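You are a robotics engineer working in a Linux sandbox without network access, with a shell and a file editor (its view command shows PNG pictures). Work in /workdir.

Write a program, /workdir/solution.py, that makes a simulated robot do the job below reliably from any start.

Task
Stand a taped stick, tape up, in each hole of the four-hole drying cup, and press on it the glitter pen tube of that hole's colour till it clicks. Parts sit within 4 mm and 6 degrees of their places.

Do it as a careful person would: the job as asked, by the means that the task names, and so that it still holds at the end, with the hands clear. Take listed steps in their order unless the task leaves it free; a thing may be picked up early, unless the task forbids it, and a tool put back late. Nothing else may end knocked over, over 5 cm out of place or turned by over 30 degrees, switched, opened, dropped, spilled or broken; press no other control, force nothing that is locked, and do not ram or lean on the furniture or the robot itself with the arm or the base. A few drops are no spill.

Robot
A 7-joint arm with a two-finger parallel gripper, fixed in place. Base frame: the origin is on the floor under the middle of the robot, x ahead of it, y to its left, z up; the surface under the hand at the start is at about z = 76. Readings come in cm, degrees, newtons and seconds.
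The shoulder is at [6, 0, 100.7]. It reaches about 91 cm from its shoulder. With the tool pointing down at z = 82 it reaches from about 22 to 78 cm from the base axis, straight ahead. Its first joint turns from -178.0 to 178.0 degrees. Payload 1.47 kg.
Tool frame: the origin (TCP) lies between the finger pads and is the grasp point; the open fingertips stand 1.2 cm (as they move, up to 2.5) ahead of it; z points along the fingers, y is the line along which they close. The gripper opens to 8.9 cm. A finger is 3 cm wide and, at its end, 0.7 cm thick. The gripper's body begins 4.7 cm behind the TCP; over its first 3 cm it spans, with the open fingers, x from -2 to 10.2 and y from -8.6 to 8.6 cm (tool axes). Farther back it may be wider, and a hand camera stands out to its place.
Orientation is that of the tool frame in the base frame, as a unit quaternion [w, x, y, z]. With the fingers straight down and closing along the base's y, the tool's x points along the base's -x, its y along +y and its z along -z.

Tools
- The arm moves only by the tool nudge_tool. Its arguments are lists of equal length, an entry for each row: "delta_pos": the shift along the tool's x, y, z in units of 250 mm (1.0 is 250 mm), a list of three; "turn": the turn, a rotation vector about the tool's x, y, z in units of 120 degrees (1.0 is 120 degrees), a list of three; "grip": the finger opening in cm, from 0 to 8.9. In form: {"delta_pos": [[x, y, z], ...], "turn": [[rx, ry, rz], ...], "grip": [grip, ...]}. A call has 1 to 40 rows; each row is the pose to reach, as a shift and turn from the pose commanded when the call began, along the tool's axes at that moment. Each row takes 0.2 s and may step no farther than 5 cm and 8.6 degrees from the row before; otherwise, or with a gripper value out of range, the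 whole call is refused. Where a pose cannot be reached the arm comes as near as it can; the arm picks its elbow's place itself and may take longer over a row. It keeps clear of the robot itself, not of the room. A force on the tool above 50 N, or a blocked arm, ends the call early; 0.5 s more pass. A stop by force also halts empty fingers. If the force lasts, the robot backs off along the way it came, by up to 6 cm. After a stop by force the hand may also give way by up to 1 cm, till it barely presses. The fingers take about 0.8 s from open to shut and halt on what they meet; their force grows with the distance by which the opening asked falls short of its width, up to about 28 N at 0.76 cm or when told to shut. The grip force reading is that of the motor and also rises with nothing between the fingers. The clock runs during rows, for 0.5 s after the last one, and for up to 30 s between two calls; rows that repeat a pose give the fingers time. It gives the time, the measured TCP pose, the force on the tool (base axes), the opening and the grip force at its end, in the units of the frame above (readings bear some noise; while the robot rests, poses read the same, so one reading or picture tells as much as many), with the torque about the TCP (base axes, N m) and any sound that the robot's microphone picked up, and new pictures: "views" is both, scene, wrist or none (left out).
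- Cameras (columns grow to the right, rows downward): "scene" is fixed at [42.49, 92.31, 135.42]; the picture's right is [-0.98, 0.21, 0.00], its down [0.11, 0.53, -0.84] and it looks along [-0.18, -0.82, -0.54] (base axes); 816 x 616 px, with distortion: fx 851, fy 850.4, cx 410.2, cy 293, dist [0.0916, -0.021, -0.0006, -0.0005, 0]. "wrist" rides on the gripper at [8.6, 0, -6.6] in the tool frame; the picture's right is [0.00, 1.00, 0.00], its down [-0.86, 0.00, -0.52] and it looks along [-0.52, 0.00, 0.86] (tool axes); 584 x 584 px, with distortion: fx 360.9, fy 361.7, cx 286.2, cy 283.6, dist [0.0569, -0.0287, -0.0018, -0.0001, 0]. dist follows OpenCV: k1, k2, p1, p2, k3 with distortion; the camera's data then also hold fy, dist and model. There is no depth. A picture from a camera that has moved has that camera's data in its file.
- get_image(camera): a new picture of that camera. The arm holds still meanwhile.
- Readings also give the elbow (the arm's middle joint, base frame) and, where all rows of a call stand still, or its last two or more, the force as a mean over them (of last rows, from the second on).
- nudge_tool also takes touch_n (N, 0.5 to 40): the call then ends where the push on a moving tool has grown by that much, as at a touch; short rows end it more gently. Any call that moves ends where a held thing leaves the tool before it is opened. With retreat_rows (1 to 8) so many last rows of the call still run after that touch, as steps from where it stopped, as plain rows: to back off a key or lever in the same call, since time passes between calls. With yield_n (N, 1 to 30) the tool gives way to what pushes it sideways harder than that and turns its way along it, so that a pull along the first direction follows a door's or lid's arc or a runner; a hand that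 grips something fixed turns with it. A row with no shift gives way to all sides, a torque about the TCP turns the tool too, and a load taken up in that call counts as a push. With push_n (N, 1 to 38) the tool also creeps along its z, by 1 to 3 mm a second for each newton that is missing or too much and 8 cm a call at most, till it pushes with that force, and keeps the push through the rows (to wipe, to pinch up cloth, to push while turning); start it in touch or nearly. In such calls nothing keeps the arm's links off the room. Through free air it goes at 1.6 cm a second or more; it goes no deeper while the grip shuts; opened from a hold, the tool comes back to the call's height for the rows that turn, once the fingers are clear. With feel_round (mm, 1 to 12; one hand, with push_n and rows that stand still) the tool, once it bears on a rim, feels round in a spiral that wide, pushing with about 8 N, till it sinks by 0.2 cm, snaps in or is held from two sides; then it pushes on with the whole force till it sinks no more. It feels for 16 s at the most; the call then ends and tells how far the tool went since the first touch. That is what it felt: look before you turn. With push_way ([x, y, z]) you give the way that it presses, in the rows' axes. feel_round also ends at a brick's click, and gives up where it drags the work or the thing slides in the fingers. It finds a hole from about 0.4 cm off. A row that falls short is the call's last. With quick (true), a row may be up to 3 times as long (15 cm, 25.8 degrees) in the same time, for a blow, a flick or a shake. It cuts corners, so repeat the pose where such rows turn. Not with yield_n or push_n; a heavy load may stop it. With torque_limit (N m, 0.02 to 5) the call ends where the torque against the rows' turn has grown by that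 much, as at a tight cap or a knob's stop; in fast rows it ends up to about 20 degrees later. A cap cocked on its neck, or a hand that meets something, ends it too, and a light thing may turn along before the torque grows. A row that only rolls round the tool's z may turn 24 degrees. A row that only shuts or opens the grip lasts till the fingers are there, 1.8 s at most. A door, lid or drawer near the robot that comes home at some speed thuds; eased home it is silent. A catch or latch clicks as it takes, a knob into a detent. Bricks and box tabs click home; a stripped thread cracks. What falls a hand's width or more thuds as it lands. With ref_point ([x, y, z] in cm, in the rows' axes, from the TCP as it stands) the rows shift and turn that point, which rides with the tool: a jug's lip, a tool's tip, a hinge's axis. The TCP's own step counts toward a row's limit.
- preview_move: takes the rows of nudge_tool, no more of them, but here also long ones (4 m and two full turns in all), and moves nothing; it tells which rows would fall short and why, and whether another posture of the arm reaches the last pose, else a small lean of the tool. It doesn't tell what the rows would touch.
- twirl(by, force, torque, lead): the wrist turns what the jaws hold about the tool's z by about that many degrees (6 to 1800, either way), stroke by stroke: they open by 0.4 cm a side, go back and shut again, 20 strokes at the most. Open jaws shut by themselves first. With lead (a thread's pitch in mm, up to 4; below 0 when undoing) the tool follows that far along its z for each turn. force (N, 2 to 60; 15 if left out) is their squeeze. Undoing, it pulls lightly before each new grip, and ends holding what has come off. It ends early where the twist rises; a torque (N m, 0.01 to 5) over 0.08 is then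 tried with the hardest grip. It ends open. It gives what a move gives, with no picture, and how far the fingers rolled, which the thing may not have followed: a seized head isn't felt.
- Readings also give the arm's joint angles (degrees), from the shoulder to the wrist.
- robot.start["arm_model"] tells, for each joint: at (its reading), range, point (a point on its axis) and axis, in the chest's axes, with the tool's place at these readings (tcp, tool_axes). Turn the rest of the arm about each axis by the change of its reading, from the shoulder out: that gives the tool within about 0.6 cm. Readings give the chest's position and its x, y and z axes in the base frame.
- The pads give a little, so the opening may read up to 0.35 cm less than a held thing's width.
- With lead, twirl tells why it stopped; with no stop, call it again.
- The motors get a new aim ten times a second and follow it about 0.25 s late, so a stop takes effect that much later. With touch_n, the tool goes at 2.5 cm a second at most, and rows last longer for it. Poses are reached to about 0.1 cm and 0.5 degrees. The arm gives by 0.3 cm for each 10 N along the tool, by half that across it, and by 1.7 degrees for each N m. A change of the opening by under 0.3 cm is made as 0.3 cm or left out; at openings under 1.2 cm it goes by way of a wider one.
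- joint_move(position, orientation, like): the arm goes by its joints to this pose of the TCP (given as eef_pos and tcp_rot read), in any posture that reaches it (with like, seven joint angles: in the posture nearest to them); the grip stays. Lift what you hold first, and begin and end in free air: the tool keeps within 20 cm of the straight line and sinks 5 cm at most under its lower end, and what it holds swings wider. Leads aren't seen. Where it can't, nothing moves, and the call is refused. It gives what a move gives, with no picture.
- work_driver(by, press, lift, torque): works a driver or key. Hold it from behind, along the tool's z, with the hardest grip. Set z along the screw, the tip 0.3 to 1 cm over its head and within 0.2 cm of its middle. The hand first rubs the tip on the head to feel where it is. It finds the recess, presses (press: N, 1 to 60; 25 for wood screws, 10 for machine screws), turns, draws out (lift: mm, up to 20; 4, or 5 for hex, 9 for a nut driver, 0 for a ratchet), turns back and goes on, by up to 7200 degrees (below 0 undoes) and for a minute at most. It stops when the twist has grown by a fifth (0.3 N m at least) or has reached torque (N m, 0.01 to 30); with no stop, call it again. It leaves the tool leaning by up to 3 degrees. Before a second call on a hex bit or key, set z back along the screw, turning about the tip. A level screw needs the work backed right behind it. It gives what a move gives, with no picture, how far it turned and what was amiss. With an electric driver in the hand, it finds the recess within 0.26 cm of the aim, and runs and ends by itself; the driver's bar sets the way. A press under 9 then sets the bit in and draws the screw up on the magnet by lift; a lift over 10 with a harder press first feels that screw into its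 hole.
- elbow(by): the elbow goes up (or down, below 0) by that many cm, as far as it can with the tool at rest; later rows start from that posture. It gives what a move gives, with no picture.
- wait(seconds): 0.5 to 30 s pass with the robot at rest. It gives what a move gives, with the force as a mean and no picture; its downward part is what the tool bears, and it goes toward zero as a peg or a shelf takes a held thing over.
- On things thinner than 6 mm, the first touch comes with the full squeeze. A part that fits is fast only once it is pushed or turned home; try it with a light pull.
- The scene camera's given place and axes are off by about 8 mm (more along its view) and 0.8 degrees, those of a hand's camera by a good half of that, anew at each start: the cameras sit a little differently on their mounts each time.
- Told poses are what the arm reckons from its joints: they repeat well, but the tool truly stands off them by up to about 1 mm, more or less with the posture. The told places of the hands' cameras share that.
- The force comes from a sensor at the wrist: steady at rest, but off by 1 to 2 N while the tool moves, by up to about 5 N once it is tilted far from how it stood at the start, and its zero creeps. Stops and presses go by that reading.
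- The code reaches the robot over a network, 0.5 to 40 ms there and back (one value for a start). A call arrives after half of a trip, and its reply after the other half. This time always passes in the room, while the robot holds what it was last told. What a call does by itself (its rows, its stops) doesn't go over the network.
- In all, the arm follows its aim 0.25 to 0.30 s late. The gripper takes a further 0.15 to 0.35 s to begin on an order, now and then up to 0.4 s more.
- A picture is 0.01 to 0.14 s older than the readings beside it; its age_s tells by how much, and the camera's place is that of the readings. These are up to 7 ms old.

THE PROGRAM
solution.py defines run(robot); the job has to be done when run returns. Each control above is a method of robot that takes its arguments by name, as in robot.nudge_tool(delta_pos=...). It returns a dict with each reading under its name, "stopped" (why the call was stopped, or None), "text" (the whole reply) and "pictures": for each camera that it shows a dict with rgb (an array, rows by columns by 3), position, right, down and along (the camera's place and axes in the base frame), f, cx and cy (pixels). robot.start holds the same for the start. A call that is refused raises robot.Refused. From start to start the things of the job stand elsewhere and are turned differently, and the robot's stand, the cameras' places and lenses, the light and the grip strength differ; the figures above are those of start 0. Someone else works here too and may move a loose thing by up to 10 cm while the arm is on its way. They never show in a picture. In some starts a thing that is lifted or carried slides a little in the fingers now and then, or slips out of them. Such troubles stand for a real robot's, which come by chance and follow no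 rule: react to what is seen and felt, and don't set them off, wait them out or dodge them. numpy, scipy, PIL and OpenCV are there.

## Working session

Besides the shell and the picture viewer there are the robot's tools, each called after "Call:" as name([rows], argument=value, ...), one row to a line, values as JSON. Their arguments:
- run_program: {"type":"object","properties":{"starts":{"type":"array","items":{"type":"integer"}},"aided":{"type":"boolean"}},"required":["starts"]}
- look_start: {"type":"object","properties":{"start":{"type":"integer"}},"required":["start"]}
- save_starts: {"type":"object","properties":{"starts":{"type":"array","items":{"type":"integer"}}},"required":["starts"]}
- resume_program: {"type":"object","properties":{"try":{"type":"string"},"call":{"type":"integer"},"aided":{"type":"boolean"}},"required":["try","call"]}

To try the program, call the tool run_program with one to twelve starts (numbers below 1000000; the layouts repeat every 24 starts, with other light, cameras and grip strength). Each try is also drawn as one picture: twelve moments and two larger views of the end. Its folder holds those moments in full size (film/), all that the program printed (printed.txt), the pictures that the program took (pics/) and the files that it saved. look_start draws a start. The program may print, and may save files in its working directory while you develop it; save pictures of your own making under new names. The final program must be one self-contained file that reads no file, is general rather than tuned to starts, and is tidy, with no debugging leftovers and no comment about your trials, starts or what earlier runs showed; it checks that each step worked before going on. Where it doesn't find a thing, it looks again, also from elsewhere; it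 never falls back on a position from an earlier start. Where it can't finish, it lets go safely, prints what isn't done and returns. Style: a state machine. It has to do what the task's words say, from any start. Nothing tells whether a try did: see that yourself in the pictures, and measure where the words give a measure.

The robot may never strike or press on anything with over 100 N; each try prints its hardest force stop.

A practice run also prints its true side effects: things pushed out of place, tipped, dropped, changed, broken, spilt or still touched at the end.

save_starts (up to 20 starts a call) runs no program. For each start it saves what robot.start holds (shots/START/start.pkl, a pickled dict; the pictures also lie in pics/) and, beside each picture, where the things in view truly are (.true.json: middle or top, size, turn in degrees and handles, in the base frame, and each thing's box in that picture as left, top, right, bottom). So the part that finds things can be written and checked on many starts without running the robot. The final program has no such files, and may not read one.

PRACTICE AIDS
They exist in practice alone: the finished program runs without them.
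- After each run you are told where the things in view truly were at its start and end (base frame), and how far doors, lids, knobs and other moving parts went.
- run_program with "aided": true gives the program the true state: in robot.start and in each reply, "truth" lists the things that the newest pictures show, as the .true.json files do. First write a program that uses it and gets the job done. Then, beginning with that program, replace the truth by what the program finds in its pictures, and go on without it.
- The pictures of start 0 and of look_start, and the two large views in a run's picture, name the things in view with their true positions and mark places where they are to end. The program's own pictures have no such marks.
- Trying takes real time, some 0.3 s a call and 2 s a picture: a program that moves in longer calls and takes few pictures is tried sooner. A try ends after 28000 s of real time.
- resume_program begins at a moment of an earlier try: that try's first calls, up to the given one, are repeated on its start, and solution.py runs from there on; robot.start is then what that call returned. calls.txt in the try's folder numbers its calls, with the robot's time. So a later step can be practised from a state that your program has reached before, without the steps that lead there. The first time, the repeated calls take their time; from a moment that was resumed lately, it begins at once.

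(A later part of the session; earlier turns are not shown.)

View /workdir/tmp/a.png

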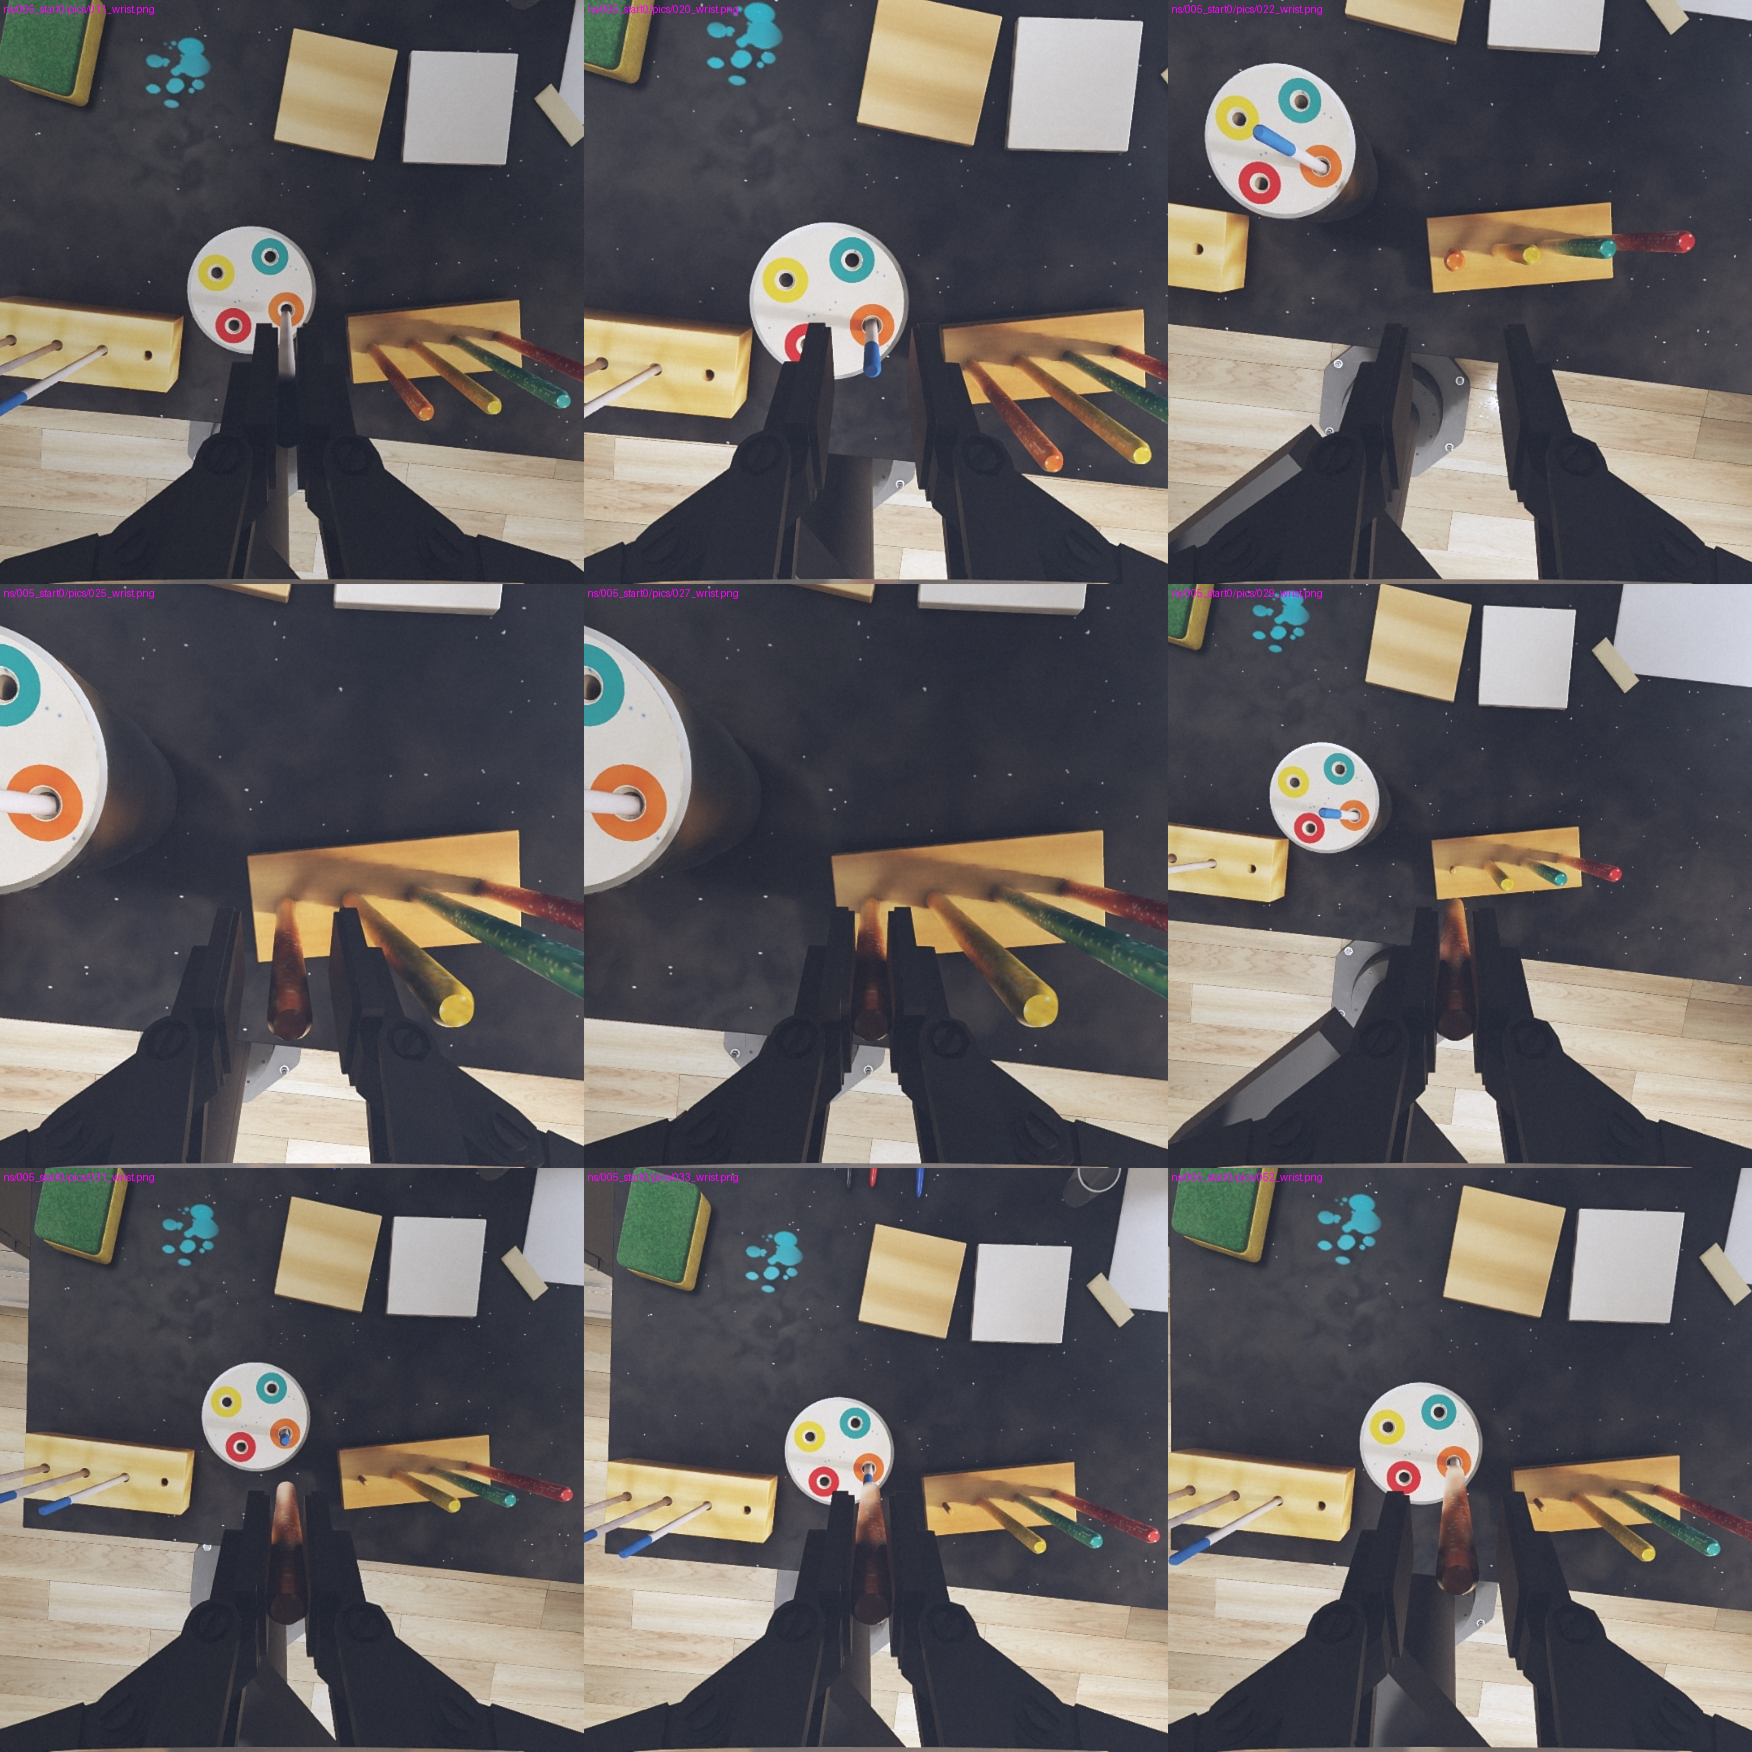

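```bash
cd /workdir; cat > dev/lib1.py <<'E'
import numpy as np, cv2, pickle, time
from scipy.spatial.transform import Rotation as Rot
UP=np.array([0,0,1.])
def frame(az,tilt):
    a,t=np.radians([az,tilt]);o=np.array([np.cos(a),np.sin(a),0])
    z=np.sin(t)*o-np.cos(t)*UP;x=np.cos(t)*o+np.sin(t)*UP
    return np.column_stack([x,np.cross(z,x),z])
def azim(p): return np.degrees(np.arctan2(p[1],p[0]-6))
def outw(az): return np.array([np.cos(np.radians(az)),np.sin(np.radians(az)),0])
class Arm:
    def __init__(s,robot):
        s.r=robot;s.last=robot.start;s.grip=robot.start['width'];s.log=[('start',robot.start)];s.n=0
        s.cp,s.cR=s.p,s.R
    @property
    def p(s): return np.array(s.last['eef_pos'],float)
    @property
    def R(s):
        q=s.last['tcp_rot'];return Rot.from_quat([q[1],q[2],q[3],q[0]]).as_matrix()
    def note(s,tag,r):
        s.n+=1
        if 'eef_pos' in r: s.last=r
        e=np.degrees(Rot.from_matrix(s.R@s.cR.T).as_rotvec())
        extra=[l for l in r['text'].split('\n') if l.split(':')[0] not in ('clock','eef_pos','tcp_rot','contact_force','wrist_torque','width','grasp_force','joint angles','elbow','chest position','chest axes','mean force') and not l.startswith('joints allow')]
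        print(s.n,tag,'t',r.get('clock'),r.get('eef_pos'),'e',(s.p-s.cp).round(2),e.round(1),'F',r.get('contact_force'),'w',r.get('width'),r.get('grasp_force'),extra or '')
        s.log.append((tag,r))
        return r
    def move(s,p=None,R=None,grip=None,step=4.,views='none',hold=0,tag='',**kw):
        p0,R0=s.cp,s.cR
        p=p0 if p is None else np.array(p,float);R=R0 if R is None else R
        if grip is not None: s.grip=grip
        d=R0.T@(p-p0);w=np.degrees(Rot.from_matrix(R0.T@R).as_rotvec())
        n=int(max(1,np.ceil(np.linalg.norm(d)/step),np.ceil(np.linalg.norm(w)/7)))
        f=np.r_[np.arange(1,n+1)/n,np.ones(hold)]
        r=s.r.nudge_tool(delta_pos=(f[:,None]*d/25).tolist(),turn=(f[:,None]*w/120).tolist(),grip=[float(min(8.9,s.grip))]*len(f),views=views,**kw)
        s.cp,s.cR=p,R
        s.note(tag,r)
        if r['stopped']:
            u=p-p0;t=np.clip((s.p-p0)@u/max(u@u,1e-9),0,1)
            s.cp=p0+t*u;s.cR=R0@Rot.from_rotvec(np.radians(w)*t).as_matrix()
        if np.linalg.norm(r['contact_force'])<4:
            if np.linalg.norm(s.p-s.cp)>.3: s.cp=s.p
            if Rot.from_matrix(s.R@s.cR.T).magnitude()>.02: s.cR=s.R
        return r
    def save(s):
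        for t,r in s.log:
            for c in r.get('pictures',{}).values():
                if isinstance(c['rgb'],np.ndarray): c['rgb']=cv2.imencode('.png',c['rgb'])[1].tobytes()
        pickle.dump(s.log,open('log.pkl','wb'))
def things(r,name): return [t for t in r['truth'] if t['name']==name]
E
cat > dev/e3.py <<'E'
T=25
def near(r,name,p):
    L=things(r,name)
    return min(L,key=lambda t:np.linalg.norm(np.array(t['centre'])-p)) if L else None
def rel(a,r,name,half):
    t=near(r,name,a.p-UP*(half-1.2));az=np.degrees(np.arctan2(a.R[1,2],a.R[0,2]))
    d=np.array(t['centre'])-a.p
    print('        in hand: out %.2f side %.2f top %.2f'%(d@outw(az),d@outw(az+90),d[2]+half),'tilt',t.get('tilt'),t.get('foot_top_z'))
    return d
def holes_of(r):
    c=things(r,'four-hole drying cup')[0];cup=np.array(c['centre']);cup[2]=87.2
    return cup,[cup+2.85*outw(c['yaw']+45+90*k) for k in range(4)]
def inward(p,rmax):
    p=np.array(p,float);r=np.hypot(p[0]-6,p[1])
    return p-outw(azim(p))*max(0,r-rmax)
def run(robot):
    a=Arm(robot)
    try:
        cup,holes=holes_of(robot.start)
        az=azim(cup)
        a.move([*a.p[:2],116],grip=6,tag='rise')
        r=a.move(inward(cup-10*outw(az)+UP*30,58),frame(az,T),views='both',tag='survey')
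        for da in (-18,18):
            r=a.move(np.array([6,0,117])+52*outw(az+da),frame(az+da,T),views='wrist',tag='survey')
        cup,holes=holes_of(r)
        for da,back,z,t in ((55,4,104,25),(0,8,104,35),(-55,4,104,25),(0,0,110,18)):
            r=a.move(inward([*(cup-back*outw(az+da))[:2],z],66),frame(az+da,t),views='wrist',tag='calib')
        r=a.move(inward([*(cup-10*outw(az))[:2],112],60),frame(az,T),views='both',tag='mid')
        sb=np.array(things(r,'stick block')[0]['centre']);pb=np.array(things(r,'peg block')[0]['centre'])
        st=[np.array(t['centre']) for t in things(r,'taped stick')]
        tu=[np.array(t['centre']) for t in things(r,'glitter pen tube')]
        tu.sort(key=lambda p:-azim(p))
        tubeof={0:0,2:1,1:2,3:3}
        for name,half,dia in (('taped stick',8.25,.7),('glitter pen tube',7,1.2)):
            stick=half>8
            order=sorted(range(4),key=lambda k:-np.linalg.norm(holes[k]-(sb if stick else pb)))
            for i,k in enumerate(order):
                s=(st[i] if stick else tu[tubeof[k]])+UP*half;az=azim(s)
                zt=111.5 if stick else 110
                a.move(inward([*(s-7*outw(az))[:2],zt],66),frame(az,T),grip=dia+1.7,tag='to')
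                r=a.move(s-7*outw(az)+UP*9,frame(az,T),views='wrist',tag='look')
                s=np.array(near(r,name,s-UP*half)['centre'])+UP*half;az=azim(s)
                r=a.move(s-1*outw(az)+UP*5,frame(az,T),views='wrist',tag='close')
                s=np.array(near(r,name,s-UP*half)['centre'])+UP*half
                a.move(s+UP*4,tag='over')
                a.move(s-UP*1.2,step=1.5,tag='at')
                a.move(grip=0,tag='shut')
                r=a.move(a.cp+UP*4.5,step=1,tag='lift',views='wrist');rel(a,r,name,half)
                if r['width']<dia-.3: return
                r=a.move(inward([*a.cp[:2],zt],70),step=2,tag='lift2')
                cup,holes=holes_of(a.log[[j for j,(t,x) in enumerate(a.log) if things(x,'four-hole drying cup')][-1]][1]);h=holes[k];az=azim(h)
                way=(sb if stick else pb)-cup;way[2]=0;way/=np.linalg.norm(way)
                r=a.move(inward([*(cup+9*way)[:2],zt],68),frame(az,T),step=2.5,tag='carry',views='wrist');rel(a,r,name,half)
                if r['width']<dia-.3: return
                r=a.move(inward([*(cup+5*way-7*outw(az))[:2],zt],68),frame(az,T),step=2.5,tag='carry2',views='wrist');d=rel(a,r,name,half)
                if r['width']<dia-.3: return
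                cup,holes=holes_of(r);h=holes[k]
                if not stick:
                    h=np.array(near(r,'taped stick',h)['centre'])+UP*8.25
                g=h-d+UP*half
                a.move([*(g+4*way)[:2],zt],step=2.5,tag='side')
                a.move([*g[:2],zt],step=2.5,tag='above')
                r=a.move(g+UP*1.2,step=2.5,tag='hover',views='wrist');d=rel(a,r,name,half)
                if r['width']<dia-.3: return
                g=h-d+UP*half
                a.move(a.cp+(g+UP*.6-a.p),tag='fix')
                if stick:
                    r=a.move(a.cp-UP*10.2,step=.5,touch_n=8,tag='down')
                else:
                    r=a.move(a.cp-UP*4.2,step=.5,touch_n=5,tag='down')
                    for j in range(8):
                        r=a.move(a.cp-UP*.1,hold=2,tag='press')
                        if 'heard' in r['text']: break
                    a.move(a.cp+UP*.1*(j+1),tag='ease')
                a.move(grip=dia+1.2,tag='open')
                r=a.move(a.cp+UP*5,step=2,tag='up',views='wrist')
                print('        placed',near(r,name,h+UP*(0 if stick else 4)),'hole',holes[k].round(2))
                a.move(inward([*a.cp[:2],zt],68),tag='up2')
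    finally:
        try: a.move(a.cp,views='both',tag='end')
        finally: a.save()
E
cat dev/lib1.py dev/e3.py > solution.py
```

```text
(no output)
```

Call:
run_program(starts=[4,20], aided=true)

```text
start 4: the program ran to its end; ended at 262 s after 172 calls; force stops 0; side effects: none; picture: runs/006_start4/film.png
truly, at the start (base frame, cm): four-hole drying cup middle [58.0, 39.8, 81.6], turned 106.0 degrees; taped stick middle [36.5, 51.2, 84.8], turned -24.0 degrees; taped stick middle [40.4, 49.5, 84.8], turned -24.0 degrees; taped stick middle [44.2, 47.8, 84.8], turned -24.0 degrees; taped stick middle [48.1, 46.1, 84.8], turned -24.0 degrees; glitter pen tube middle [64.9, 17.4, 84.8], turned -65.0 degrees; glitter pen tube middle [61.3, 25.0, 84.8], turned -65.0 degrees; glitter pen tube middle [66.7, 13.6, 84.8], turned -65.0 degrees; glitter pen tube middle [63.1, 21.2, 84.8], turned -65.0 degrees; stick block middle [42.3, 48.7, 77.8], turned -24.0 degrees
truly, at the end (base frame, cm): four-hole drying cup middle [58.0, 39.8, 81.6], turned 106.0 degrees; taped stick middle [60.4, 38.4, 86.4], turned -44.0 degrees; taped stick middle [56.6, 37.2, 86.4], turned -42.0 degrees; taped stick middle [59.4, 42.3, 86.4], turned -37.0 degrees; taped stick middle [55.4, 41.2, 86.4], turned -32.0 degrees; glitter pen tube middle [56.6, 37.2, 98.8], turned -44.0 degrees; glitter pen tube middle [55.5, 41.2, 98.8], turned -49.0 degrees; glitter pen tube middle [59.4, 42.3, 98.8], turned -38.0 degrees; glitter pen tube middle [55.0, 27.8, 76.6], turned -162.0 degrees; peg block middle [64.0, 19.3, 78.3], turned -64.0 degrees; tile coaster middle [78.5, 41.0, 76.4], turned -41.0 degrees; wooden coaster middle [70.0, 49.5, 76.4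], turned -50.0 degrees; stick block middle [42.3, 48.6, 77.8], turned -24.0 degrees
truly, parts that move: scale tare button slides from 0 (shut) to 2 (open) mm: -0 at the start, -0 to -0 on the way, -0 at the end
s t 237.8 [56.65, 37.27, 104.51] e [0.03 0.12 0.37] [ 0.1 -0.1 -0.1] F [-0.7, -0.1, 4.9] w 1.2 24.9 
155 press t 239.0 [56.64, 37.2, 104.5] e [0.02 0.05 0.46] [ 0.1 -0.1 -0.1] F [-0.6, -0.1, 6.2] w 1.2 25.3 
156 press t 240.1 [56.59, 37.27, 104.5] e [-0.03  0.12  0.56] [ 0.1 -0.3  0. ] F [-0.6, -0.1, 7.3] w 1.2 25.6 
157 press t 241.3 [56.67, 37.27, 104.49] e [0.05 0.12 0.65] [ 0.2 -0.3 -0.1] F [-0.5, 0.1, 8.4] w 1.2 24.7 
158 press t 242.4 [56.69, 37.22, 104.46] e [0.07 0.07 0.72] [ 0.4 -0.3 -0. ] F [-0.9, -0.1, 9.2] w 1.2 24.9 
159 ease t 243.2 [56.57, 37.24, 104.54] e [-0.05  0.09 -0.  ] [ 0.   0.1 -0.1] F [-0.7, -0.1, 1.2] w 1.2 24.5 
160 open t 244.4 [56.56, 37.24, 104.52] e [-0.06  0.09 -0.02] [-0.1  0.1 -0. ] F [-0.5, -0.2, -0.3] w 2.35 0.0 
161 up t 245.5 [56.6, 37.18, 109.48] e [-0.02  0.03 -0.06] [-0.   0.2  0. ] F [-0.5, 0.1, -0.3] w 2.35 0.0 
        placed {'name': 'glitter pen tube', 'centre': [56.6, 37.3, 98.8], 'size': [1.2, 1.2, 14.0], 'yaw': -44.0, 'tilt': 0, 'foot_top_z': [91.8, 105.8]} hole [56.62 37.31 87.2 ]
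162 up2 t 246.3 [56.6, 37.19, 110.01] e [-0.02  0.04  0.01] [-0.1  0.1 -0. ] F [-0.3, 0.0, 0.1] w 2.35 0.1 
163 to t 248.1 [56.52, 18.8, 109.94] e [-0.02  0.04 -0.06] [-0.1 -0.1 -0.1] F [-0.9, 0.2, -0.2] w 2.88 0.0 
164 look t 249.2 [56.53, 18.84, 100.82] e [-0.01  0.08  0.02] [-0.  -0.1  0. ] F [-0.3, 0.1, -0.1] w 2.88 0.0 
165 close t 251.0 [62.13, 20.92, 96.81] e [-0.03  0.07  0.01] [-0.1 -0.1 -0.1] F [-0.6, 0.0, 0.0] w 2.88 0.0 
166 over t 252.6 [63.06, 21.25, 95.73] e [-0.04  0.05 -0.07] [-0.1 -0.1 -0.1] F [-0.7, 0.1, 0.0] w 2.88 0.0 
167 at t 253.9 [63.06, 21.28, 90.52] e [-0.04  0.08 -0.08] [-0.1 -0.1 -0.1] F [-0.5, -0.1, 0.1] w 2.88 0.2 
168 shut t 255.7 [63.04, 21.25, 90.57] e [-0.06  0.05 -0.03] [-0.1 -0.1 -0.1] F [-0.6, -0.2, -0.2] w 1.2 25.1 
169 lift t 257.3 [63.08, 21.26, 95.13] e [-0.02  0.06  0.03] [-0.1 -0.1 -0.1] F [-0.7, 0.1, -0.4] w 1.2 25.3 
        in hand: out -0.00 side -0.06 top 1.27 tilt 0 [82.4, 96.4]
170 lift2 t 259.6 [63.04, 21.3, 109.99] e [-0.06  0.1  -0.01] [-0.  -0.1  0. ] F [-0.7, -0.1, -0.2] w 1.2 24.9 
171 carry t 260.9 [61.16, 28.55, 109.97] e [ 0.63 -2.61 -0.03] [-0.2 -0.1 -4.1] F [-0.6, -0.2, -0.2] w 0.0 19.7 ['heard: thud', 'stopped in row 4: the held thing left the tool; the commanded pose is now the measured one']
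        in hand: out 0.47 side 9.77 top -4.17 tilt 0 [91.8, 105.8]
172 end t 261.6 [61.16, 28.55, 109.96] e [-0.04 -0.01 -0.04] [-0.2 -0.1 -0.2] F [-0.6, -0.2, -0.2] w 0.0 20.4

start 20: the program ran to its end; ended at 275 s after 190 calls; force stops 0; side effects: none; picture: runs/006_start20/film.png
truly, at the start (base frame, cm): four-hole drying cup middle [47.1, 50.1, 81.6], turned -78.0 degrees; taped stick middle [30.4, 68.6, 84.8], turned -71.0 degrees; taped stick middle [31.8, 64.7, 84.8], turned -71.0 degrees; taped stick middle [33.2, 60.7, 84.8], turned -71.0 degrees; taped stick middle [34.6, 56.7, 84.8], turned -71.0 degrees; glitter pen tube middle [57.9, 32.6, 84.8], turned -38.0 degrees; glitter pen tube middle [51.3, 37.8, 84.8], turned -38.0 degrees; glitter pen tube middle [61.2, 30.0, 84.8], turned -38.0 degrees; glitter pen tube middle [54.6, 35.2, 84.8], turned -38.0 degrees; stick block middle [32.5, 62.7, 77.8], turned -71.0 degrees
truly, at the end (base frame, cm): four-hole drying cup middle [47.1, 50.1, 81.6], turned -78.0 degrees; taped stick middle [49.5, 48.5, 86.4], turned -92.0 degrees; taped stick middle [45.4, 47.7, 86.4], turned -88.0 degrees; taped stick middle [48.6, 52.5, 86.4], turned -85.0 degrees; taped stick middle [44.7, 51.7, 86.4], turned -81.0 degrees; glitter pen tube middle [48.6, 52.6, 98.8], turned -20.0 degrees; glitter pen tube middle [49.5, 48.5, 98.8], turned -29.0 degrees; glitter pen tube middle [45.4, 47.7, 98.8], turned -17.0 degrees; glitter pen tube middle [44.7, 51.7, 98.8], turned -21.0 degrees; peg block middle [56.3, 33.9, 78.3], turned -38.0 degrees; wooden coaster middle [59.4, 60.1, 76.4], turned -50.0 degrees; tile coaster middle [67.9, 51.6, 76.4], turned -41.0 degrees; stick block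 middle [32.5, 62.7, 77.8], turned -71.0 degrees; medicine cup middle [78.8, 56.2, 78.0], turned -15.0 degrees
truly, parts that move: scale tare button slides from 0 (shut) to 2 (open) mm: -0 at the start, -0 to -0 on the way, -0 at the end
01] [ 0.   0.2 -0.1] F [0.3, -0.6, -0.5] w 1.2 23.2 
        in hand: out 0.08 side 0.09 top 1.19 tilt 0 [97.2, 111.2]
173 side t 255.8 [51.49, 44.8, 109.97] e [ 0.01 -0.09 -0.03] [-0.   0.1 -0.2] F [0.1, -0.4, -0.7] w 1.2 22.5 
174 above t 256.8 [49.59, 48.25, 109.96] e [ 0.07 -0.13 -0.04] [-0.   0.1 -0.2] F [0.3, -0.5, -0.5] w 1.2 23.1 
175 hover t 257.5 [49.59, 48.26, 108.66] e [ 0.07 -0.12 -0.  ] [-0.   0.1 -0.2] F [0.2, -0.5, -0.4] w 1.2 22.4 
        in hand: out 0.11 side 0.09 top 1.24 tilt 0 [95.9, 109.9]
176 fix t 258.3 [49.5, 48.38, 108.07] e [ 0.08 -0.1   0.06] [-0.   0.1 -0.2] F [0.3, -0.5, -0.5] w 1.2 22.4 
177 down t 260.9 [49.52, 48.45, 104.56] e [ 0.1  -0.03  0.75] [ 0.3 -0.  -0.1] F [0.4, -0.5, 0.6] w 1.2 23.4 ["stopped in row 9: the force on the tool changed by as much as was asked; the commanded pose now lies on the row's line, as far along as the tool got"]
178 press t 262.0 [49.49, 48.32, 104.54] e [ 0.07 -0.16  0.08] [ 0.3 -0.2 -0.1] F [0.4, -0.3, 2.0] w 1.2 23.2 
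179 press t 263.2 [49.49, 48.32, 104.53] e [ 0.07 -0.16  0.17] [ 0.4 -0.3 -0.1] F [0.3, -0.3, 3.2] w 1.2 23.1 
180 press t 264.3 [49.49, 48.33, 104.52] e [ 0.07 -0.15  0.26] [ 0.4 -0.3 -0.1] F [0.3, -0.3, 4.0] w 1.2 23.3 
181 press t 265.5 [49.5, 48.35, 104.51] e [ 0.08 -0.13  0.35] [ 0.4 -0.3 -0.1] F [0.3, -0.2, 5.1] w 1.2 23.0 
182 press t 266.6 [49.52, 48.4, 104.52] e [ 0.1  -0.08  0.46] [ 0.4 -0.3 -0.1] F [0.0, -0.6, 6.1] w 1.2 23.1 
183 press t 267.8 [49.53, 48.35, 104.51] e [ 0.11 -0.13  0.55] [ 0.6 -0.4 -0.1] F [0.3, -0.5, 7.1] w 1.2 22.9 
184 press t 269.0 [49.5, 48.44, 104.5] e [ 0.08 -0.04  0.64] [ 0.6 -0.4 -0.1] F [0.1, -0.7, 8.3] w 1.2 23.1 
185 press t 270.1 [49.52, 48.4, 104.5] e [ 0.1  -0.08  0.74] [ 0.7 -0.5 -0.2] F [0.0, -0.5, 9.1] w 1.2 22.5 
186 ease t 270.9 [49.52, 48.31, 104.53] e [ 0.1  -0.17 -0.03] [ 0.2 -0.1 -0.1] F [0.5, -0.7, 1.0] w 1.2 22.8 
187 open t 272.0 [49.51, 48.31, 104.51] e [ 0.09 -0.17 -0.05] [ 0.2 -0.1 -0.1] F [0.4, -0.5, -0.6] w 2.36 0.1 
188 up t 273.2 [49.42, 48.39, 109.56] e [ 0.   -0.09 -0.  ] [ 0.2 -0.1 -0.1] F [0.4, -0.6, -0.7] w 2.36 0.1 
        placed {'name': 'glitter pen tube', 'centre': [49.5, 48.5, 98.8], 'size': [1.2, 1.2, 14.0], 'yaw': -29.0, 'tilt': 0, 'foot_top_z': [91.8, 105.8]} hole [49.49 48.55 87.2 ]
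189 up2 t 274.1 [49.5, 48.36, 109.99] e [ 0.08 -0.12 -0.01] [ 0.2 -0.1 -0.1] F [0.4, -0.4, -0.5] w 2.36 0.1 
190 end t 274.8 [49.53, 48.35, 109.97] e [ 0.11 -0.13 -0.03] [ 0.2 -0.1 -0.1] F [0.3, -0.7, -0.5] w 2.36 0.1
```

```bash
cd /workdir; d=$(ls -d runs/* | tail -1); cut -c1-200 $d/printed.txt | sed -n '1,30p;75,100p' 
```

```text
1 rise t 1.5 [36.65, 38.33, 115.98] e [-0.03 -0.03 -0.02] [0. 0. 0.] F [-0.3, 0.1, 0.0] w 5.99 0.1 
2 survey t 6.4 [50.05, 33.71, 117.28] e [-0.01 -0.01  0.08] [ 0.2 -0.  -0.4] F [-0.2, 0.0, 0.2] w 5.99 0.0 
3 survey t 8.0 [55.02, 17.26, 116.97] e [-0.02 -0.04 -0.03] [ 0.3 -0.   0.2] F [-0.5, -0.1, -0.1] w 5.99 0.1 
4 survey t 10.3 [35.43, 42.78, 117.04] e [-0.08 -0.04  0.04] [0.2 0.  0. ] F [-0.6, -0.3, 0.3] w 5.99 0.2 
5 calib t 13.1 [58.06, 35.86, 104.13] e [-0.11  0.06  0.13] [-0.2 -0.1  0.1] F [-0.3, 0.1, 0.1] w 5.99 0.0 
6 calib t 16.1 [51.63, 34.98, 104.03] e [-0.02  0.04  0.03] [ 0.2 -0.1 -0.1] F [-0.2, -0.1, -0.1] w 5.99 0.0 
7 calib t 18.3 [54.16, 41.06, 104.03] e [-0.03  0.05  0.03] [ 0.1 -0.   0.2] F [-0.7, 0.0, -0.1] w 5.99 0.0 
8 calib t 20.5 [57.99, 39.85, 110.05] e [-0.01  0.05  0.05] [0.  0.  0.3] F [-0.3, 0.3, 0.0] w 5.99 0.0 
9 mid t 21.8 [50.1, 33.66, 112.01] e [ 0.04 -0.06  0.01] [ 0.2 -0.1  0.2] F [-0.6, -0.3, 0.0] w 5.99 0.0 
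10 to t 23.6 [32.93, 45.21, 111.6] e [0.01 0.02 0.1 ] [-0.1 -0.3 -0.1] F [0.0, 0.0, -0.3] w 2.41 0.0 
11 look t 24.7 [32.92, 45.2, 102.07] e [0.   0.01 0.02] [-0.1 -0.2 -0.1] F [-0.3, 0.1, 0.0] w 2.41 0.1 
12 close t 25.8 [36.02, 50.37, 98.02] e [ 0.03  0.03 -0.03] [-0.1 -0.2 -0.1] F [-0.1, -0.1, 0.1] w 2.41 0.0 
13 over t 26.6 [36.5, 51.22, 97.08] e [0.   0.02 0.03] [-0.1 -0.2 -0.1] F [-0.3, 0.0, 0.1] w 2.41 0.0 
14 at t 28.0 [36.52, 51.25, 91.93] e [0.02 0.05 0.08] [ 0.  -0.3  0.1] F [0.0, 0.1, 0.0] w 2.41 0.1 
15 shut t 29.3 [36.52, 51.25, 91.92] e [0.02 0.05 0.07] [ 0.  -0.2 -0.1] F [-0.2, -0.1, 0.0] w 0.73 24.9 
16 lift t 31.1 [36.52, 51.22, 96.44] e [0.02 0.02 0.09] [ 0.  -0.3  0.1] F [-0.2, -0.1, -0.2] w 0.73 24.8 
        in hand: out -0.11 side -0.05 top 1.21 tilt 0 [81.1, 97.6]
17 lift2 t 34.0 [36.48, 51.19, 111.48] e [-0.02 -0.01 -0.02] [ 0.  -0.3  0.1] F [0.0, 0.0, 0.1] w 0.73 25.2 
18 carry t 36.8 [50.1, 44.29, 111.5] e [-0.07  0.05  0.  ] [-0.2 -0.2  0.2] F [-0.2, 0.0, -0.2] w 0.73 24.5 
        in hand: out -0.13 side -0.02 top 1.15 tilt 0 [96.2, 112.7]
19 carry2 t 38.1 [47.92, 38.22, 111.49] e [-0.01 -0.01 -0.01] [0.  0.  0.1] F [-0.4, 0.1, 0.1] w 0.73 25.0 
        in hand: out -0.11 side 0.05 top 1.16 tilt 0 [96.2, 112.7]
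20 side t 39.6 [57.11, 40.45, 111.5] e [-0.02  0.04  0.  ] [-0.   0.1  0.3] F [0.2, 0.1, -0.2] w 0.73 25.2 
21 above t 40.6 [60.56, 38.45, 111.49] e [-0.05  0.01 -0.01] [0.1 0.2 0.3] F [-0.5, 0.2, -0.2] w 0.73 24.5 
22 hover t 42.1 [60.51, 38.5, 103.74] e [-0.1   0.06  0.  ] [0.  0.  0.1] F [-0.3, 0.2, 0.0] w 0.73 24.6 
        in hand: out -0.07 side -0.08 top 1.21 tilt 0 [88.4, 104.9]
23 fix t 42.9 [60.52, 38.49, 103.1] e [-0.09  0.03  0.01] [0.  0.1 0.1] F [-0.2, -0.1, -0.1] w 0.73 25.0 
24 down t 47.6 [60.65, 38.56, 93.52] e [0.04 0.1  0.63] [0.1 0.1 0.2] F [-1.6, -1.1, 6.9] w 0.73 25.0 
25 open t 49.2 [60.63, 38.55, 93.52] e [0.02 0.09 0.63] [0.  0.1 0.1] F [-0.4, -0.1, 0.2] w 1.88 0.1 
26 up t 50.4 [60.56, 38.48, 97.9] e [-0.07 -0.07 -0.62] [0.  0.1 0.1] F [-0.3, 0.0, -0.2] w 1.88 0.1 
61 open t 108.5 [59.4, 42.3, 93.44] e [ 0.1  -0.02  0.59] [ 0.1  0.1 -0.1] F [-0.3, 0.2, -0.1] w 1.88 0.2 
62 up t 109.7 [59.33, 42.23, 97.86] e [-0.07 -0.07 -0.58] [ 0.1  0.1 -0.1] F [-0.2, 0.2, -0.1] w 1.88 0.0 
        placed {'name': 'taped stick', 'centre': [59.4, 42.3, 86.4], 'size': [0.7, 0.7, 16.5], 'yaw': -37.0, 'tilt': 0, 'foot_top_z': [78.2, 94.7]} hole [59.38 42.29 87.2 ]
63 up2 t 111.2 [59.31, 42.19, 111.52] e [-0.   -0.02  0.02] [ 0.1 -0.  -0.1] F [-0.3, 0.1, 0.2] w 1.88 0.1 
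64 to t 113.3 [43.39, 40.97, 111.5] e [0.01 0.04 0.  ] [-0.3 -0.1  0.2] F [-0.4, 0.0, -0.3] w 2.41 0.0 
65 look t 115.4 [43.44, 40.96, 102.21] e [0.06 0.03 0.16] [-0.  -0.2  0.1] F [-0.2, 0.0, -0.2] w 2.41 0.1 
66 close t 116.5 [47.43, 45.42, 98.07] e [0.   0.06 0.02] [-0.1 -0.   0.1] F [-0.4, -0.2, -0.3] w 2.41 0.0 
67 over t 117.4 [48.14, 46.17, 97.09] e [0.04 0.07 0.04] [-0.1 -0.   0.1] F [-0.4, -0.1, -0.2] w 2.41 0.1 
68 at t 118.8 [48.19, 46.2, 91.93] e [0.09 0.1  0.08] [-0.  -0.2  0.1] F [-0.3, 0.0, -0.1] w 2.41 0.0 
69 shut t 120.2 [48.17, 46.21, 91.92] e [0.07 0.11 0.07] [-0.  -0.2  0.1] F [-0.1, 0.1, 0.1] w 0.73 25.3 
70 lift t 122.5 [48.09, 46.17, 96.3] e [-0.01  0.07 -0.05] [-0.1 -0.   0.1] F [-0.5, 0.0, 0.1] w 0.73 24.7 
        in hand: out -0.11 side 0.02 top 1.15 tilt 0 [81.0, 97.5]
71 lift2 t 124.7 [48.13, 46.18, 111.48] e [ 0.03  0.08 -0.02] [-0.1 -0.   0.1] F [-0.3, 0.1, -0.6] w 0.73 24.6 
72 carry t 125.6 [50.21, 44.26, 111.54] e [0.04 0.02 0.04] [ 0.  -0.2 -0.1] F [-0.6, 0.0, -0.1] w 0.73 25.0 
        in hand: out -0.05 side -0.04 top 1.11 tilt 0 [96.2, 112.7]
73 carry2 t 127.0 [48.27, 37.86, 111.46] e [ 0.    0.07 -0.04] [-0.  -0.2 -0. ] F [-0.2, 0.3, -0.1] w 0.73 24.6 
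        in hand: out -0.09 side -0.00 top 1.19 tilt 0 [96.1, 112.6]
74 side t 128.2 [52.06, 43.31, 111.55] e [-0.04  0.1   0.05] [-0.  -0.2 -0. ] F [-0.2, 0.4, 0.1] w 0.73 24.7 
75 above t 129.1 [55.61, 41.26, 111.51] e [0.03 0.02 0.01] [ 0.1 -0.   0. ] F [-0.4, 0.1, -0.2] w 0.73 25.2 
76 hover t 130.5 [55.64, 41.29, 103.7] e [ 0.06  0.05 -0.01] [-0.  -0.2 -0. ] F [-0.5, 0.1, 0.0] w 0.73 24.8 
        in hand: out -0.09 side -0.04 top 1.15 tilt 0 [88.4, 104.9]
77 fix t 131.3 [55.49, 41.23, 103.19] e [0.01 0.01 0.03] [-0.  -0.2 -0. ] F [-0.4, 0.1, 0.0] w 0.73 24.9 
78 down t 136.0 [55.54, 41.29, 93.53] e [0.06 0.07 0.57] [-0.  -0.2 -0. ] F [-1.4, -0.6, 6.1] w 0.73 24.9 
79 open t 137.6 [55.53, 41.28, 93.52] e [0.05 0.06 0.56] [-0.  -0.2 -0. ] F [-0.3, 0.2, 0.2] w 1.88 0.1 
80 up t 138.8 [55.49, 41.23, 97.97] e [-0.04 -0.05 -0.55] [ 0.  -0.2 -0.1] F [-0.2, 0.0, -0.2] w 1.88 0.1 
        placed {'name': 'taped stick', 'centre': [55.4, 41.2, 86.4], 'size': [0.7, 0.7, 16.5], 'yaw': -31.0, 'tilt': 0, 'foot_top_z': [78.2, 94.7]} hole [55.51 41.18 87.2 ]
```

```bash
cd /workdir; grep -n "in hand\|heard" runs/006_start4/printed.txt | cut -c1-90 | awk '{$1="";print}' | cut -c1-60 | paste - - - | head -20; python3 - <<'E'
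import pickle
L=pickle.load(open('/workdir/runs/006_start4/log.pkl','rb'))
for t,r in L[14:22]:
    print(t,list(r.get('pictures',{})),[x['centre'] for x in r['truth'] if x['name']=='taped stick'])
print(L[-1][1]['truth'])
E
du -sh runs/006_start4; df -h /workdir | tail -1
```

```text
 in hand: out -0.11 side -0.05 top 1.21 tilt 0 [81.1, 97.6]	 in hand: out -0.13 side -0.02 top 1.15 tilt 0 [96.2, 112.7]	 in hand: out -0.11 side 0.05 top 1.16 tilt 0 [96.2, 112.7]
 in hand: out -0.07 side -0.08 top 1.21 tilt 0 [88.4, 104.9]	 in hand: out -0.07 side -0.00 top 1.17 tilt 0 [81.1, 97.6]	 in hand: out -0.07 side 0.00 top 1.18 tilt 0 [96.2, 112.8]
 in hand: out -0.14 side 0.00 top 1.23 tilt 0 [96.2, 112.7]	 in hand: out -0.03 side 0.01 top 1.18 tilt 0 [88.4, 104.9]	 in hand: out -0.03 side -0.01 top 1.24 tilt 0 [81.1, 97.6]
 in hand: out 0.05 side -0.02 top 1.25 tilt 0 [96.3, 112.8]	 in hand: out -0.05 side 0.00 top 1.20 tilt 0 [96.3, 112.8]	 in hand: out 0.07 side 0.05 top 1.23 tilt 0 [88.4, 105.0]
 in hand: out -0.11 side 0.02 top 1.15 tilt 0 [81.0, 97.5]	 in hand: out -0.05 side -0.04 top 1.11 tilt 0 [96.2, 112.7]	 in hand: out -0.09 side -0.00 top 1.19 tilt 0 [96.1, 112.6]
 in hand: out -0.09 side -0.04 top 1.15 tilt 0 [88.4, 104.9]	 in hand: out -0.00 side -0.08 top 1.24 tilt 0 [82.3, 96.3]	 in hand: out -0.03 side -0.01 top 1.24 tilt 0 [97.2, 111.2]
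 in hand: out 0.04 side -0.02 top 1.28 tilt 0 [97.2, 111.3]	 in hand: out 0.04 side -0.03 top 1.22 tilt 0 [95.8, 109.8]	 in hand: out -0.07 side -0.03 top 1.16 tilt 0 [82.3, 96.3]
 in hand: out -0.06 side -0.06 top 1.10 tilt 0 [97.2, 111.3]	 in hand: out -0.01 side -0.00 top 1.14 tilt 0 [97.2, 111.2]	 in hand: out -0.02 side -0.03 top 1.14 tilt 0 [95.9, 109.9]
 in hand: out -0.02 side -0.07 top 1.25 tilt 0 [82.3, 96.3]	 in hand: out 0.01 side 0.00 top 1.34 tilt 0 [97.3, 111.3]	 in hand: out -0.05 side -0.03 top 1.22 tilt 0 [97.1, 111.1]
 in hand: out -0.04 side -0.02 top 1.32 tilt 0 [95.8, 109.8]	 in hand: out -0.00 side -0.06 top 1.27 tilt 0 [82.4, 96.4]	 carry t 260.9 [61.16, 28.55, 109.97] e [ 0.63 -2.61 -0.03] 
 in hand: out 0.47 side 9.77 top -4.17 tilt 0 [91.8, 105.8]		
at [] [[36.5, 51.2, 84.8], [40.4, 49.5, 84.8], [44.2, 47.8, 84.8], [48.1, 46.1, 84.8]]
shut [] [[36.5, 51.2, 84.9], [40.4, 49.5, 84.8], [44.2, 47.8, 84.8], [48.1, 46.1, 84.8]]
lift ['wrist'] [[36.5, 51.1, 89.4], [40.4, 49.5, 84.8], [44.2, 47.8, 84.8], [48.1, 46.1, 84.8]]
lift2 [] [[36.5, 51.1, 104.4], [40.4, 49.5, 84.8], [44.2, 47.8, 84.8], [48.1, 46.1, 84.8]]
carry ['wrist'] [[50.0, 44.2, 104.4], [40.4, 49.5, 84.8], [44.2, 47.8, 84.8], [48.1, 46.1, 84.8]]
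carry2 ['wrist'] [[47.8, 38.2, 104.4], [40.4, 49.5, 84.8], [44.2, 47.8, 84.8], [48.1, 46.1, 84.8]]
side [] [[57.0, 40.4, 104.4], [40.4, 49.5, 84.8], [44.2, 47.8, 84.8], [48.1, 46.1, 84.8]]
above [] [[60.5, 38.4, 104.4], [40.4, 49.5, 84.8], [44.2, 47.8, 84.8], [48.1, 46.1, 84.8]]
[{'name': 'four-hole drying cup', 'centre': [58.0, 39.8, 81.6], 'size': [9.5, 9.3, 11.2], 'yaw': 106.0, 'tilt': 0, 'foot_top_z': [76.0, 87.2]}, {'name': 'taped stick', 'centre': [60.4, 38.4, 86.4], 'size': [0.7, 0.7, 16.5], 'yaw': -44.0, 'tilt': 0, 'foot_top_z': [78.2, 94.7]}, {'name': 'taped stick', 'centre': [56.6, 37.2, 86.4], 'size': [0.7, 0.7, 16.5], 'yaw': -42.0, 'tilt': 0, 'foot_top_z': [78.2, 94.7]}, {'name': 'taped stick', 'centre': [59.4, 42.3, 86.4], 'size': [0.7, 0.7, 16.5], 'yaw': -37.0, 'tilt': 0, 'foot_top_z': [78.2, 94.7]}, {'name': 'taped stick', 'centre': [55.4, 41.2, 86.4], 'size': [0.7, 0.7, 16.5], 'yaw': -32.0, 'tilt': 0, 'foot_top_z': [78.2, 94.7]}, {'name': 'glitter pen tube', 'centre': [56.6, 37.2, 98.8], 'size': [1.2, 1.2, 14.0], 'yaw': -44.0, 'tilt': 0, 'foot_top_z': [91.8, 105.8]}, {'name': 'glitter pen tube', 'centre': [55.5, 41.2, 98.8], 'size': [1.2, 1.2, 14.0], 'yaw': -49.0, 'tilt': 0, 'foot_top_z': [91.8, 105.8]}, {'name': 'glitter pen tube', 'centre': [59.4, 42.3, 98.8], 'size': [1.2, 1.2, 14.0], 'yaw': -38.0, 'tilt': 0, 'foot_top_z': [91.8, 105.8]}, {'name': 'glitter pen tube', 'centre': [55.0, 27.8, 76.6], 'size': [1.2, 1.2, 14.0], 'yaw': -162.0, 'tilt': 90, 'foot_top_z': [75.8, 77.3]}, {'name': 'peg block', 'centre': [64.0, 19.3, 78.3], 'size': [17.0, 7.0, 4.6], 'yaw': -64.0, 'tilt': 0, 'foot_top_z': [76.0, 80.6]}, {'name': 'tile coaster', 'centre': [78.5, 41.0, 76.4], 'size': [10.0, 10.0, 0.8], 'yaw': -41.0, 'tilt': 0, 'foot_top_z': [76.0, 76.8]}, {'name': 'wooden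 coaster', 'centre': [70.0, 49.5, 76.4], 'size': [10.0, 10.0, 0.8], 'yaw': -50.0, 'tilt': 0, 'foot_top_z': [76.0, 76.8]}, {'name': 'stick block', 'centre': [42.3, 48.6, 77.8], 'size': [17.0, 7.0, 3.6], 'yaw': -24.0, 'tilt': 0, 'foot_top_z': [76.0, 79.6]}]
54M	runs/006_start4
/dev/vda        252G  1.7G   80G   2% /
```

View /workdir/runs/006_start4/film.png

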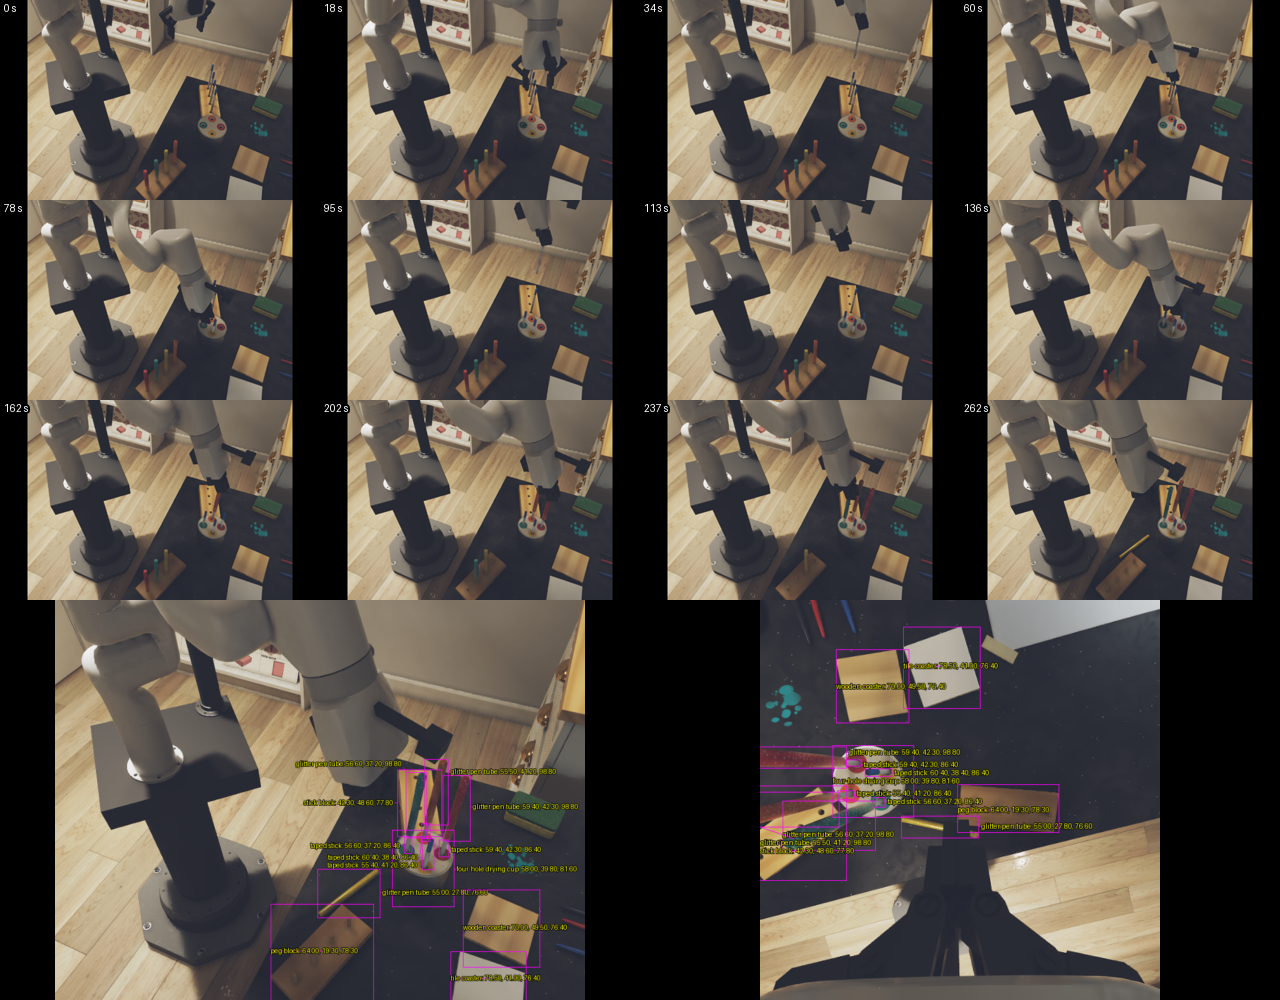

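```bash
cd /workdir; python3 - <<'E'
s=open('dev/e3.py').read()
s=s.replace("""def rel(a,r,name,half):
    t=near(r,name,a.p-UP*(half-1.2));""","""def rel(a,r,name,half):
    t=near(r,name,a.p-UP*(half-1.2));""")
s=s.replace("if r['width']<dia-.3: return","if r['width']<dia-.3: lost(a,name);continue")
s=s.replace("def run(robot):","""def lost(a,name):
    a.move(a.cp,hold=8,tag='wait')
    r=a.move(inward([*a.cp[:2],114],60),grip=6,tag='lost',views='both')
    print('LOST',[(t['centre'],t.get('tilt'),t.get('yaw')) for t in things(r,name) if t.get('tilt',90)>10])
def run(robot):""")
s=s.replace("""for j in range(8):
                        r=a.move(a.cp-UP*.1,hold=2,tag='press')
                        if 'heard' in r['text']: break
                    a.move(a.cp+UP*.1*(j+1),tag='ease')""","""for j in range(14):
                        r=a.move(a.cp-UP*.15,hold=2,tag='press')
                        if 'heard' in r['text']: break
                    a.move(a.cp+UP*.15*(j+1),tag='ease')""")
s=s.replace("""                    h=np.array(near(r,'taped stick',h)['centre'])+UP*8.25""","""                    h2=np.array(near(r,'taped stick',h)['centre'])+UP*8.25
                    if np.linalg.norm((h2-h)[:2])>1: return
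                    h=h2""")
open('dev/e3b.py','w').write(s)
q=s.replace("views='wrist'","views='none'").replace("for da,back,z,t in ((55,4,104,25),(0,8,104,35),(-55,4,104,25),(0,0,110,18)):","for da,back,z,t in ():")
open('dev/e3q.py','w').write(q)
E
cat dev/lib1.py dev/e3q.py > solution.py
cat > dev/ev.py <<'E'
import sys,pickle,re,numpy as np,glob
for d in sys.argv[1:]:
    L=pickle.load(open(d+'/log.pkl','rb'));print('==',d,len(L),'grip',max(r['grasp_force'] for t,r in L))
    prev={};held=None;cl=[]
    for i,(tag,r) in enumerate(L):
        for t in r['truth']:
            if t['name'] in('taped stick','glitter pen tube','medicine cup') : continue
            c=np.array(t['centre']);n=t['name']
            if n in prev and np.linalg.norm(c-prev[n])>.35: print('  ',i,tag,'MOVED',n,prev[n],c,t.get('yaw'),'tcp',r['eef_pos'])
            prev[n]=c
        if 'heard' in r['text']:
            h=re.search('heard.*',r['text']).group()
            if 'snap' in h: cl.append((L[i-1][1]['contact_force'][2],r['contact_force'][2]))
            else: print('  ',i,tag,h,r['stopped'],r['eef_pos'])
        elif r['stopped'] and tag!='down': print('  ',i,tag,r['stopped'],r['eef_pos'])
        if tag in('shut','lift','lift2','carry','carry2','side','above','hover','fix') and r['width']>.4:
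            name,half=('taped stick',8.25) if r['width']<1 else ('glitter pen tube',7)
            p=np.array(r['eef_pos']);T=[t for t in r['truth'] if t['name']==name]
            if not T: continue
            t=min(T,key=lambda t:np.linalg.norm(np.array(t['centre'])-p+[0,0,half-1.2]))
            q=r['tcp_rot'];w,x,y,z=q;zx,zy=2*(x*z+w*y),2*(y*z-w*x);o=np.array([zx,zy,0]);o/=np.linalg.norm(o)
            dd=np.array(t['centre'])-p;v=np.array([dd@o,dd@[-o[1],o[0],0],dd[2]+half])
            if tag!='shut' and held is not None and np.abs(v-held).max()>.22: print('  ',i,tag,'SLID',name,held.round(2),v.round(2),'tilt',t.get('tilt'),r['grasp_force'])
            held=v
    print('   clicks',cl)
    for l in open(d+'/printed.txt'):
        if l.startswith('LOST') or 'Error' in l: print('  ',l.strip())
E
```

```text
(no output)
```

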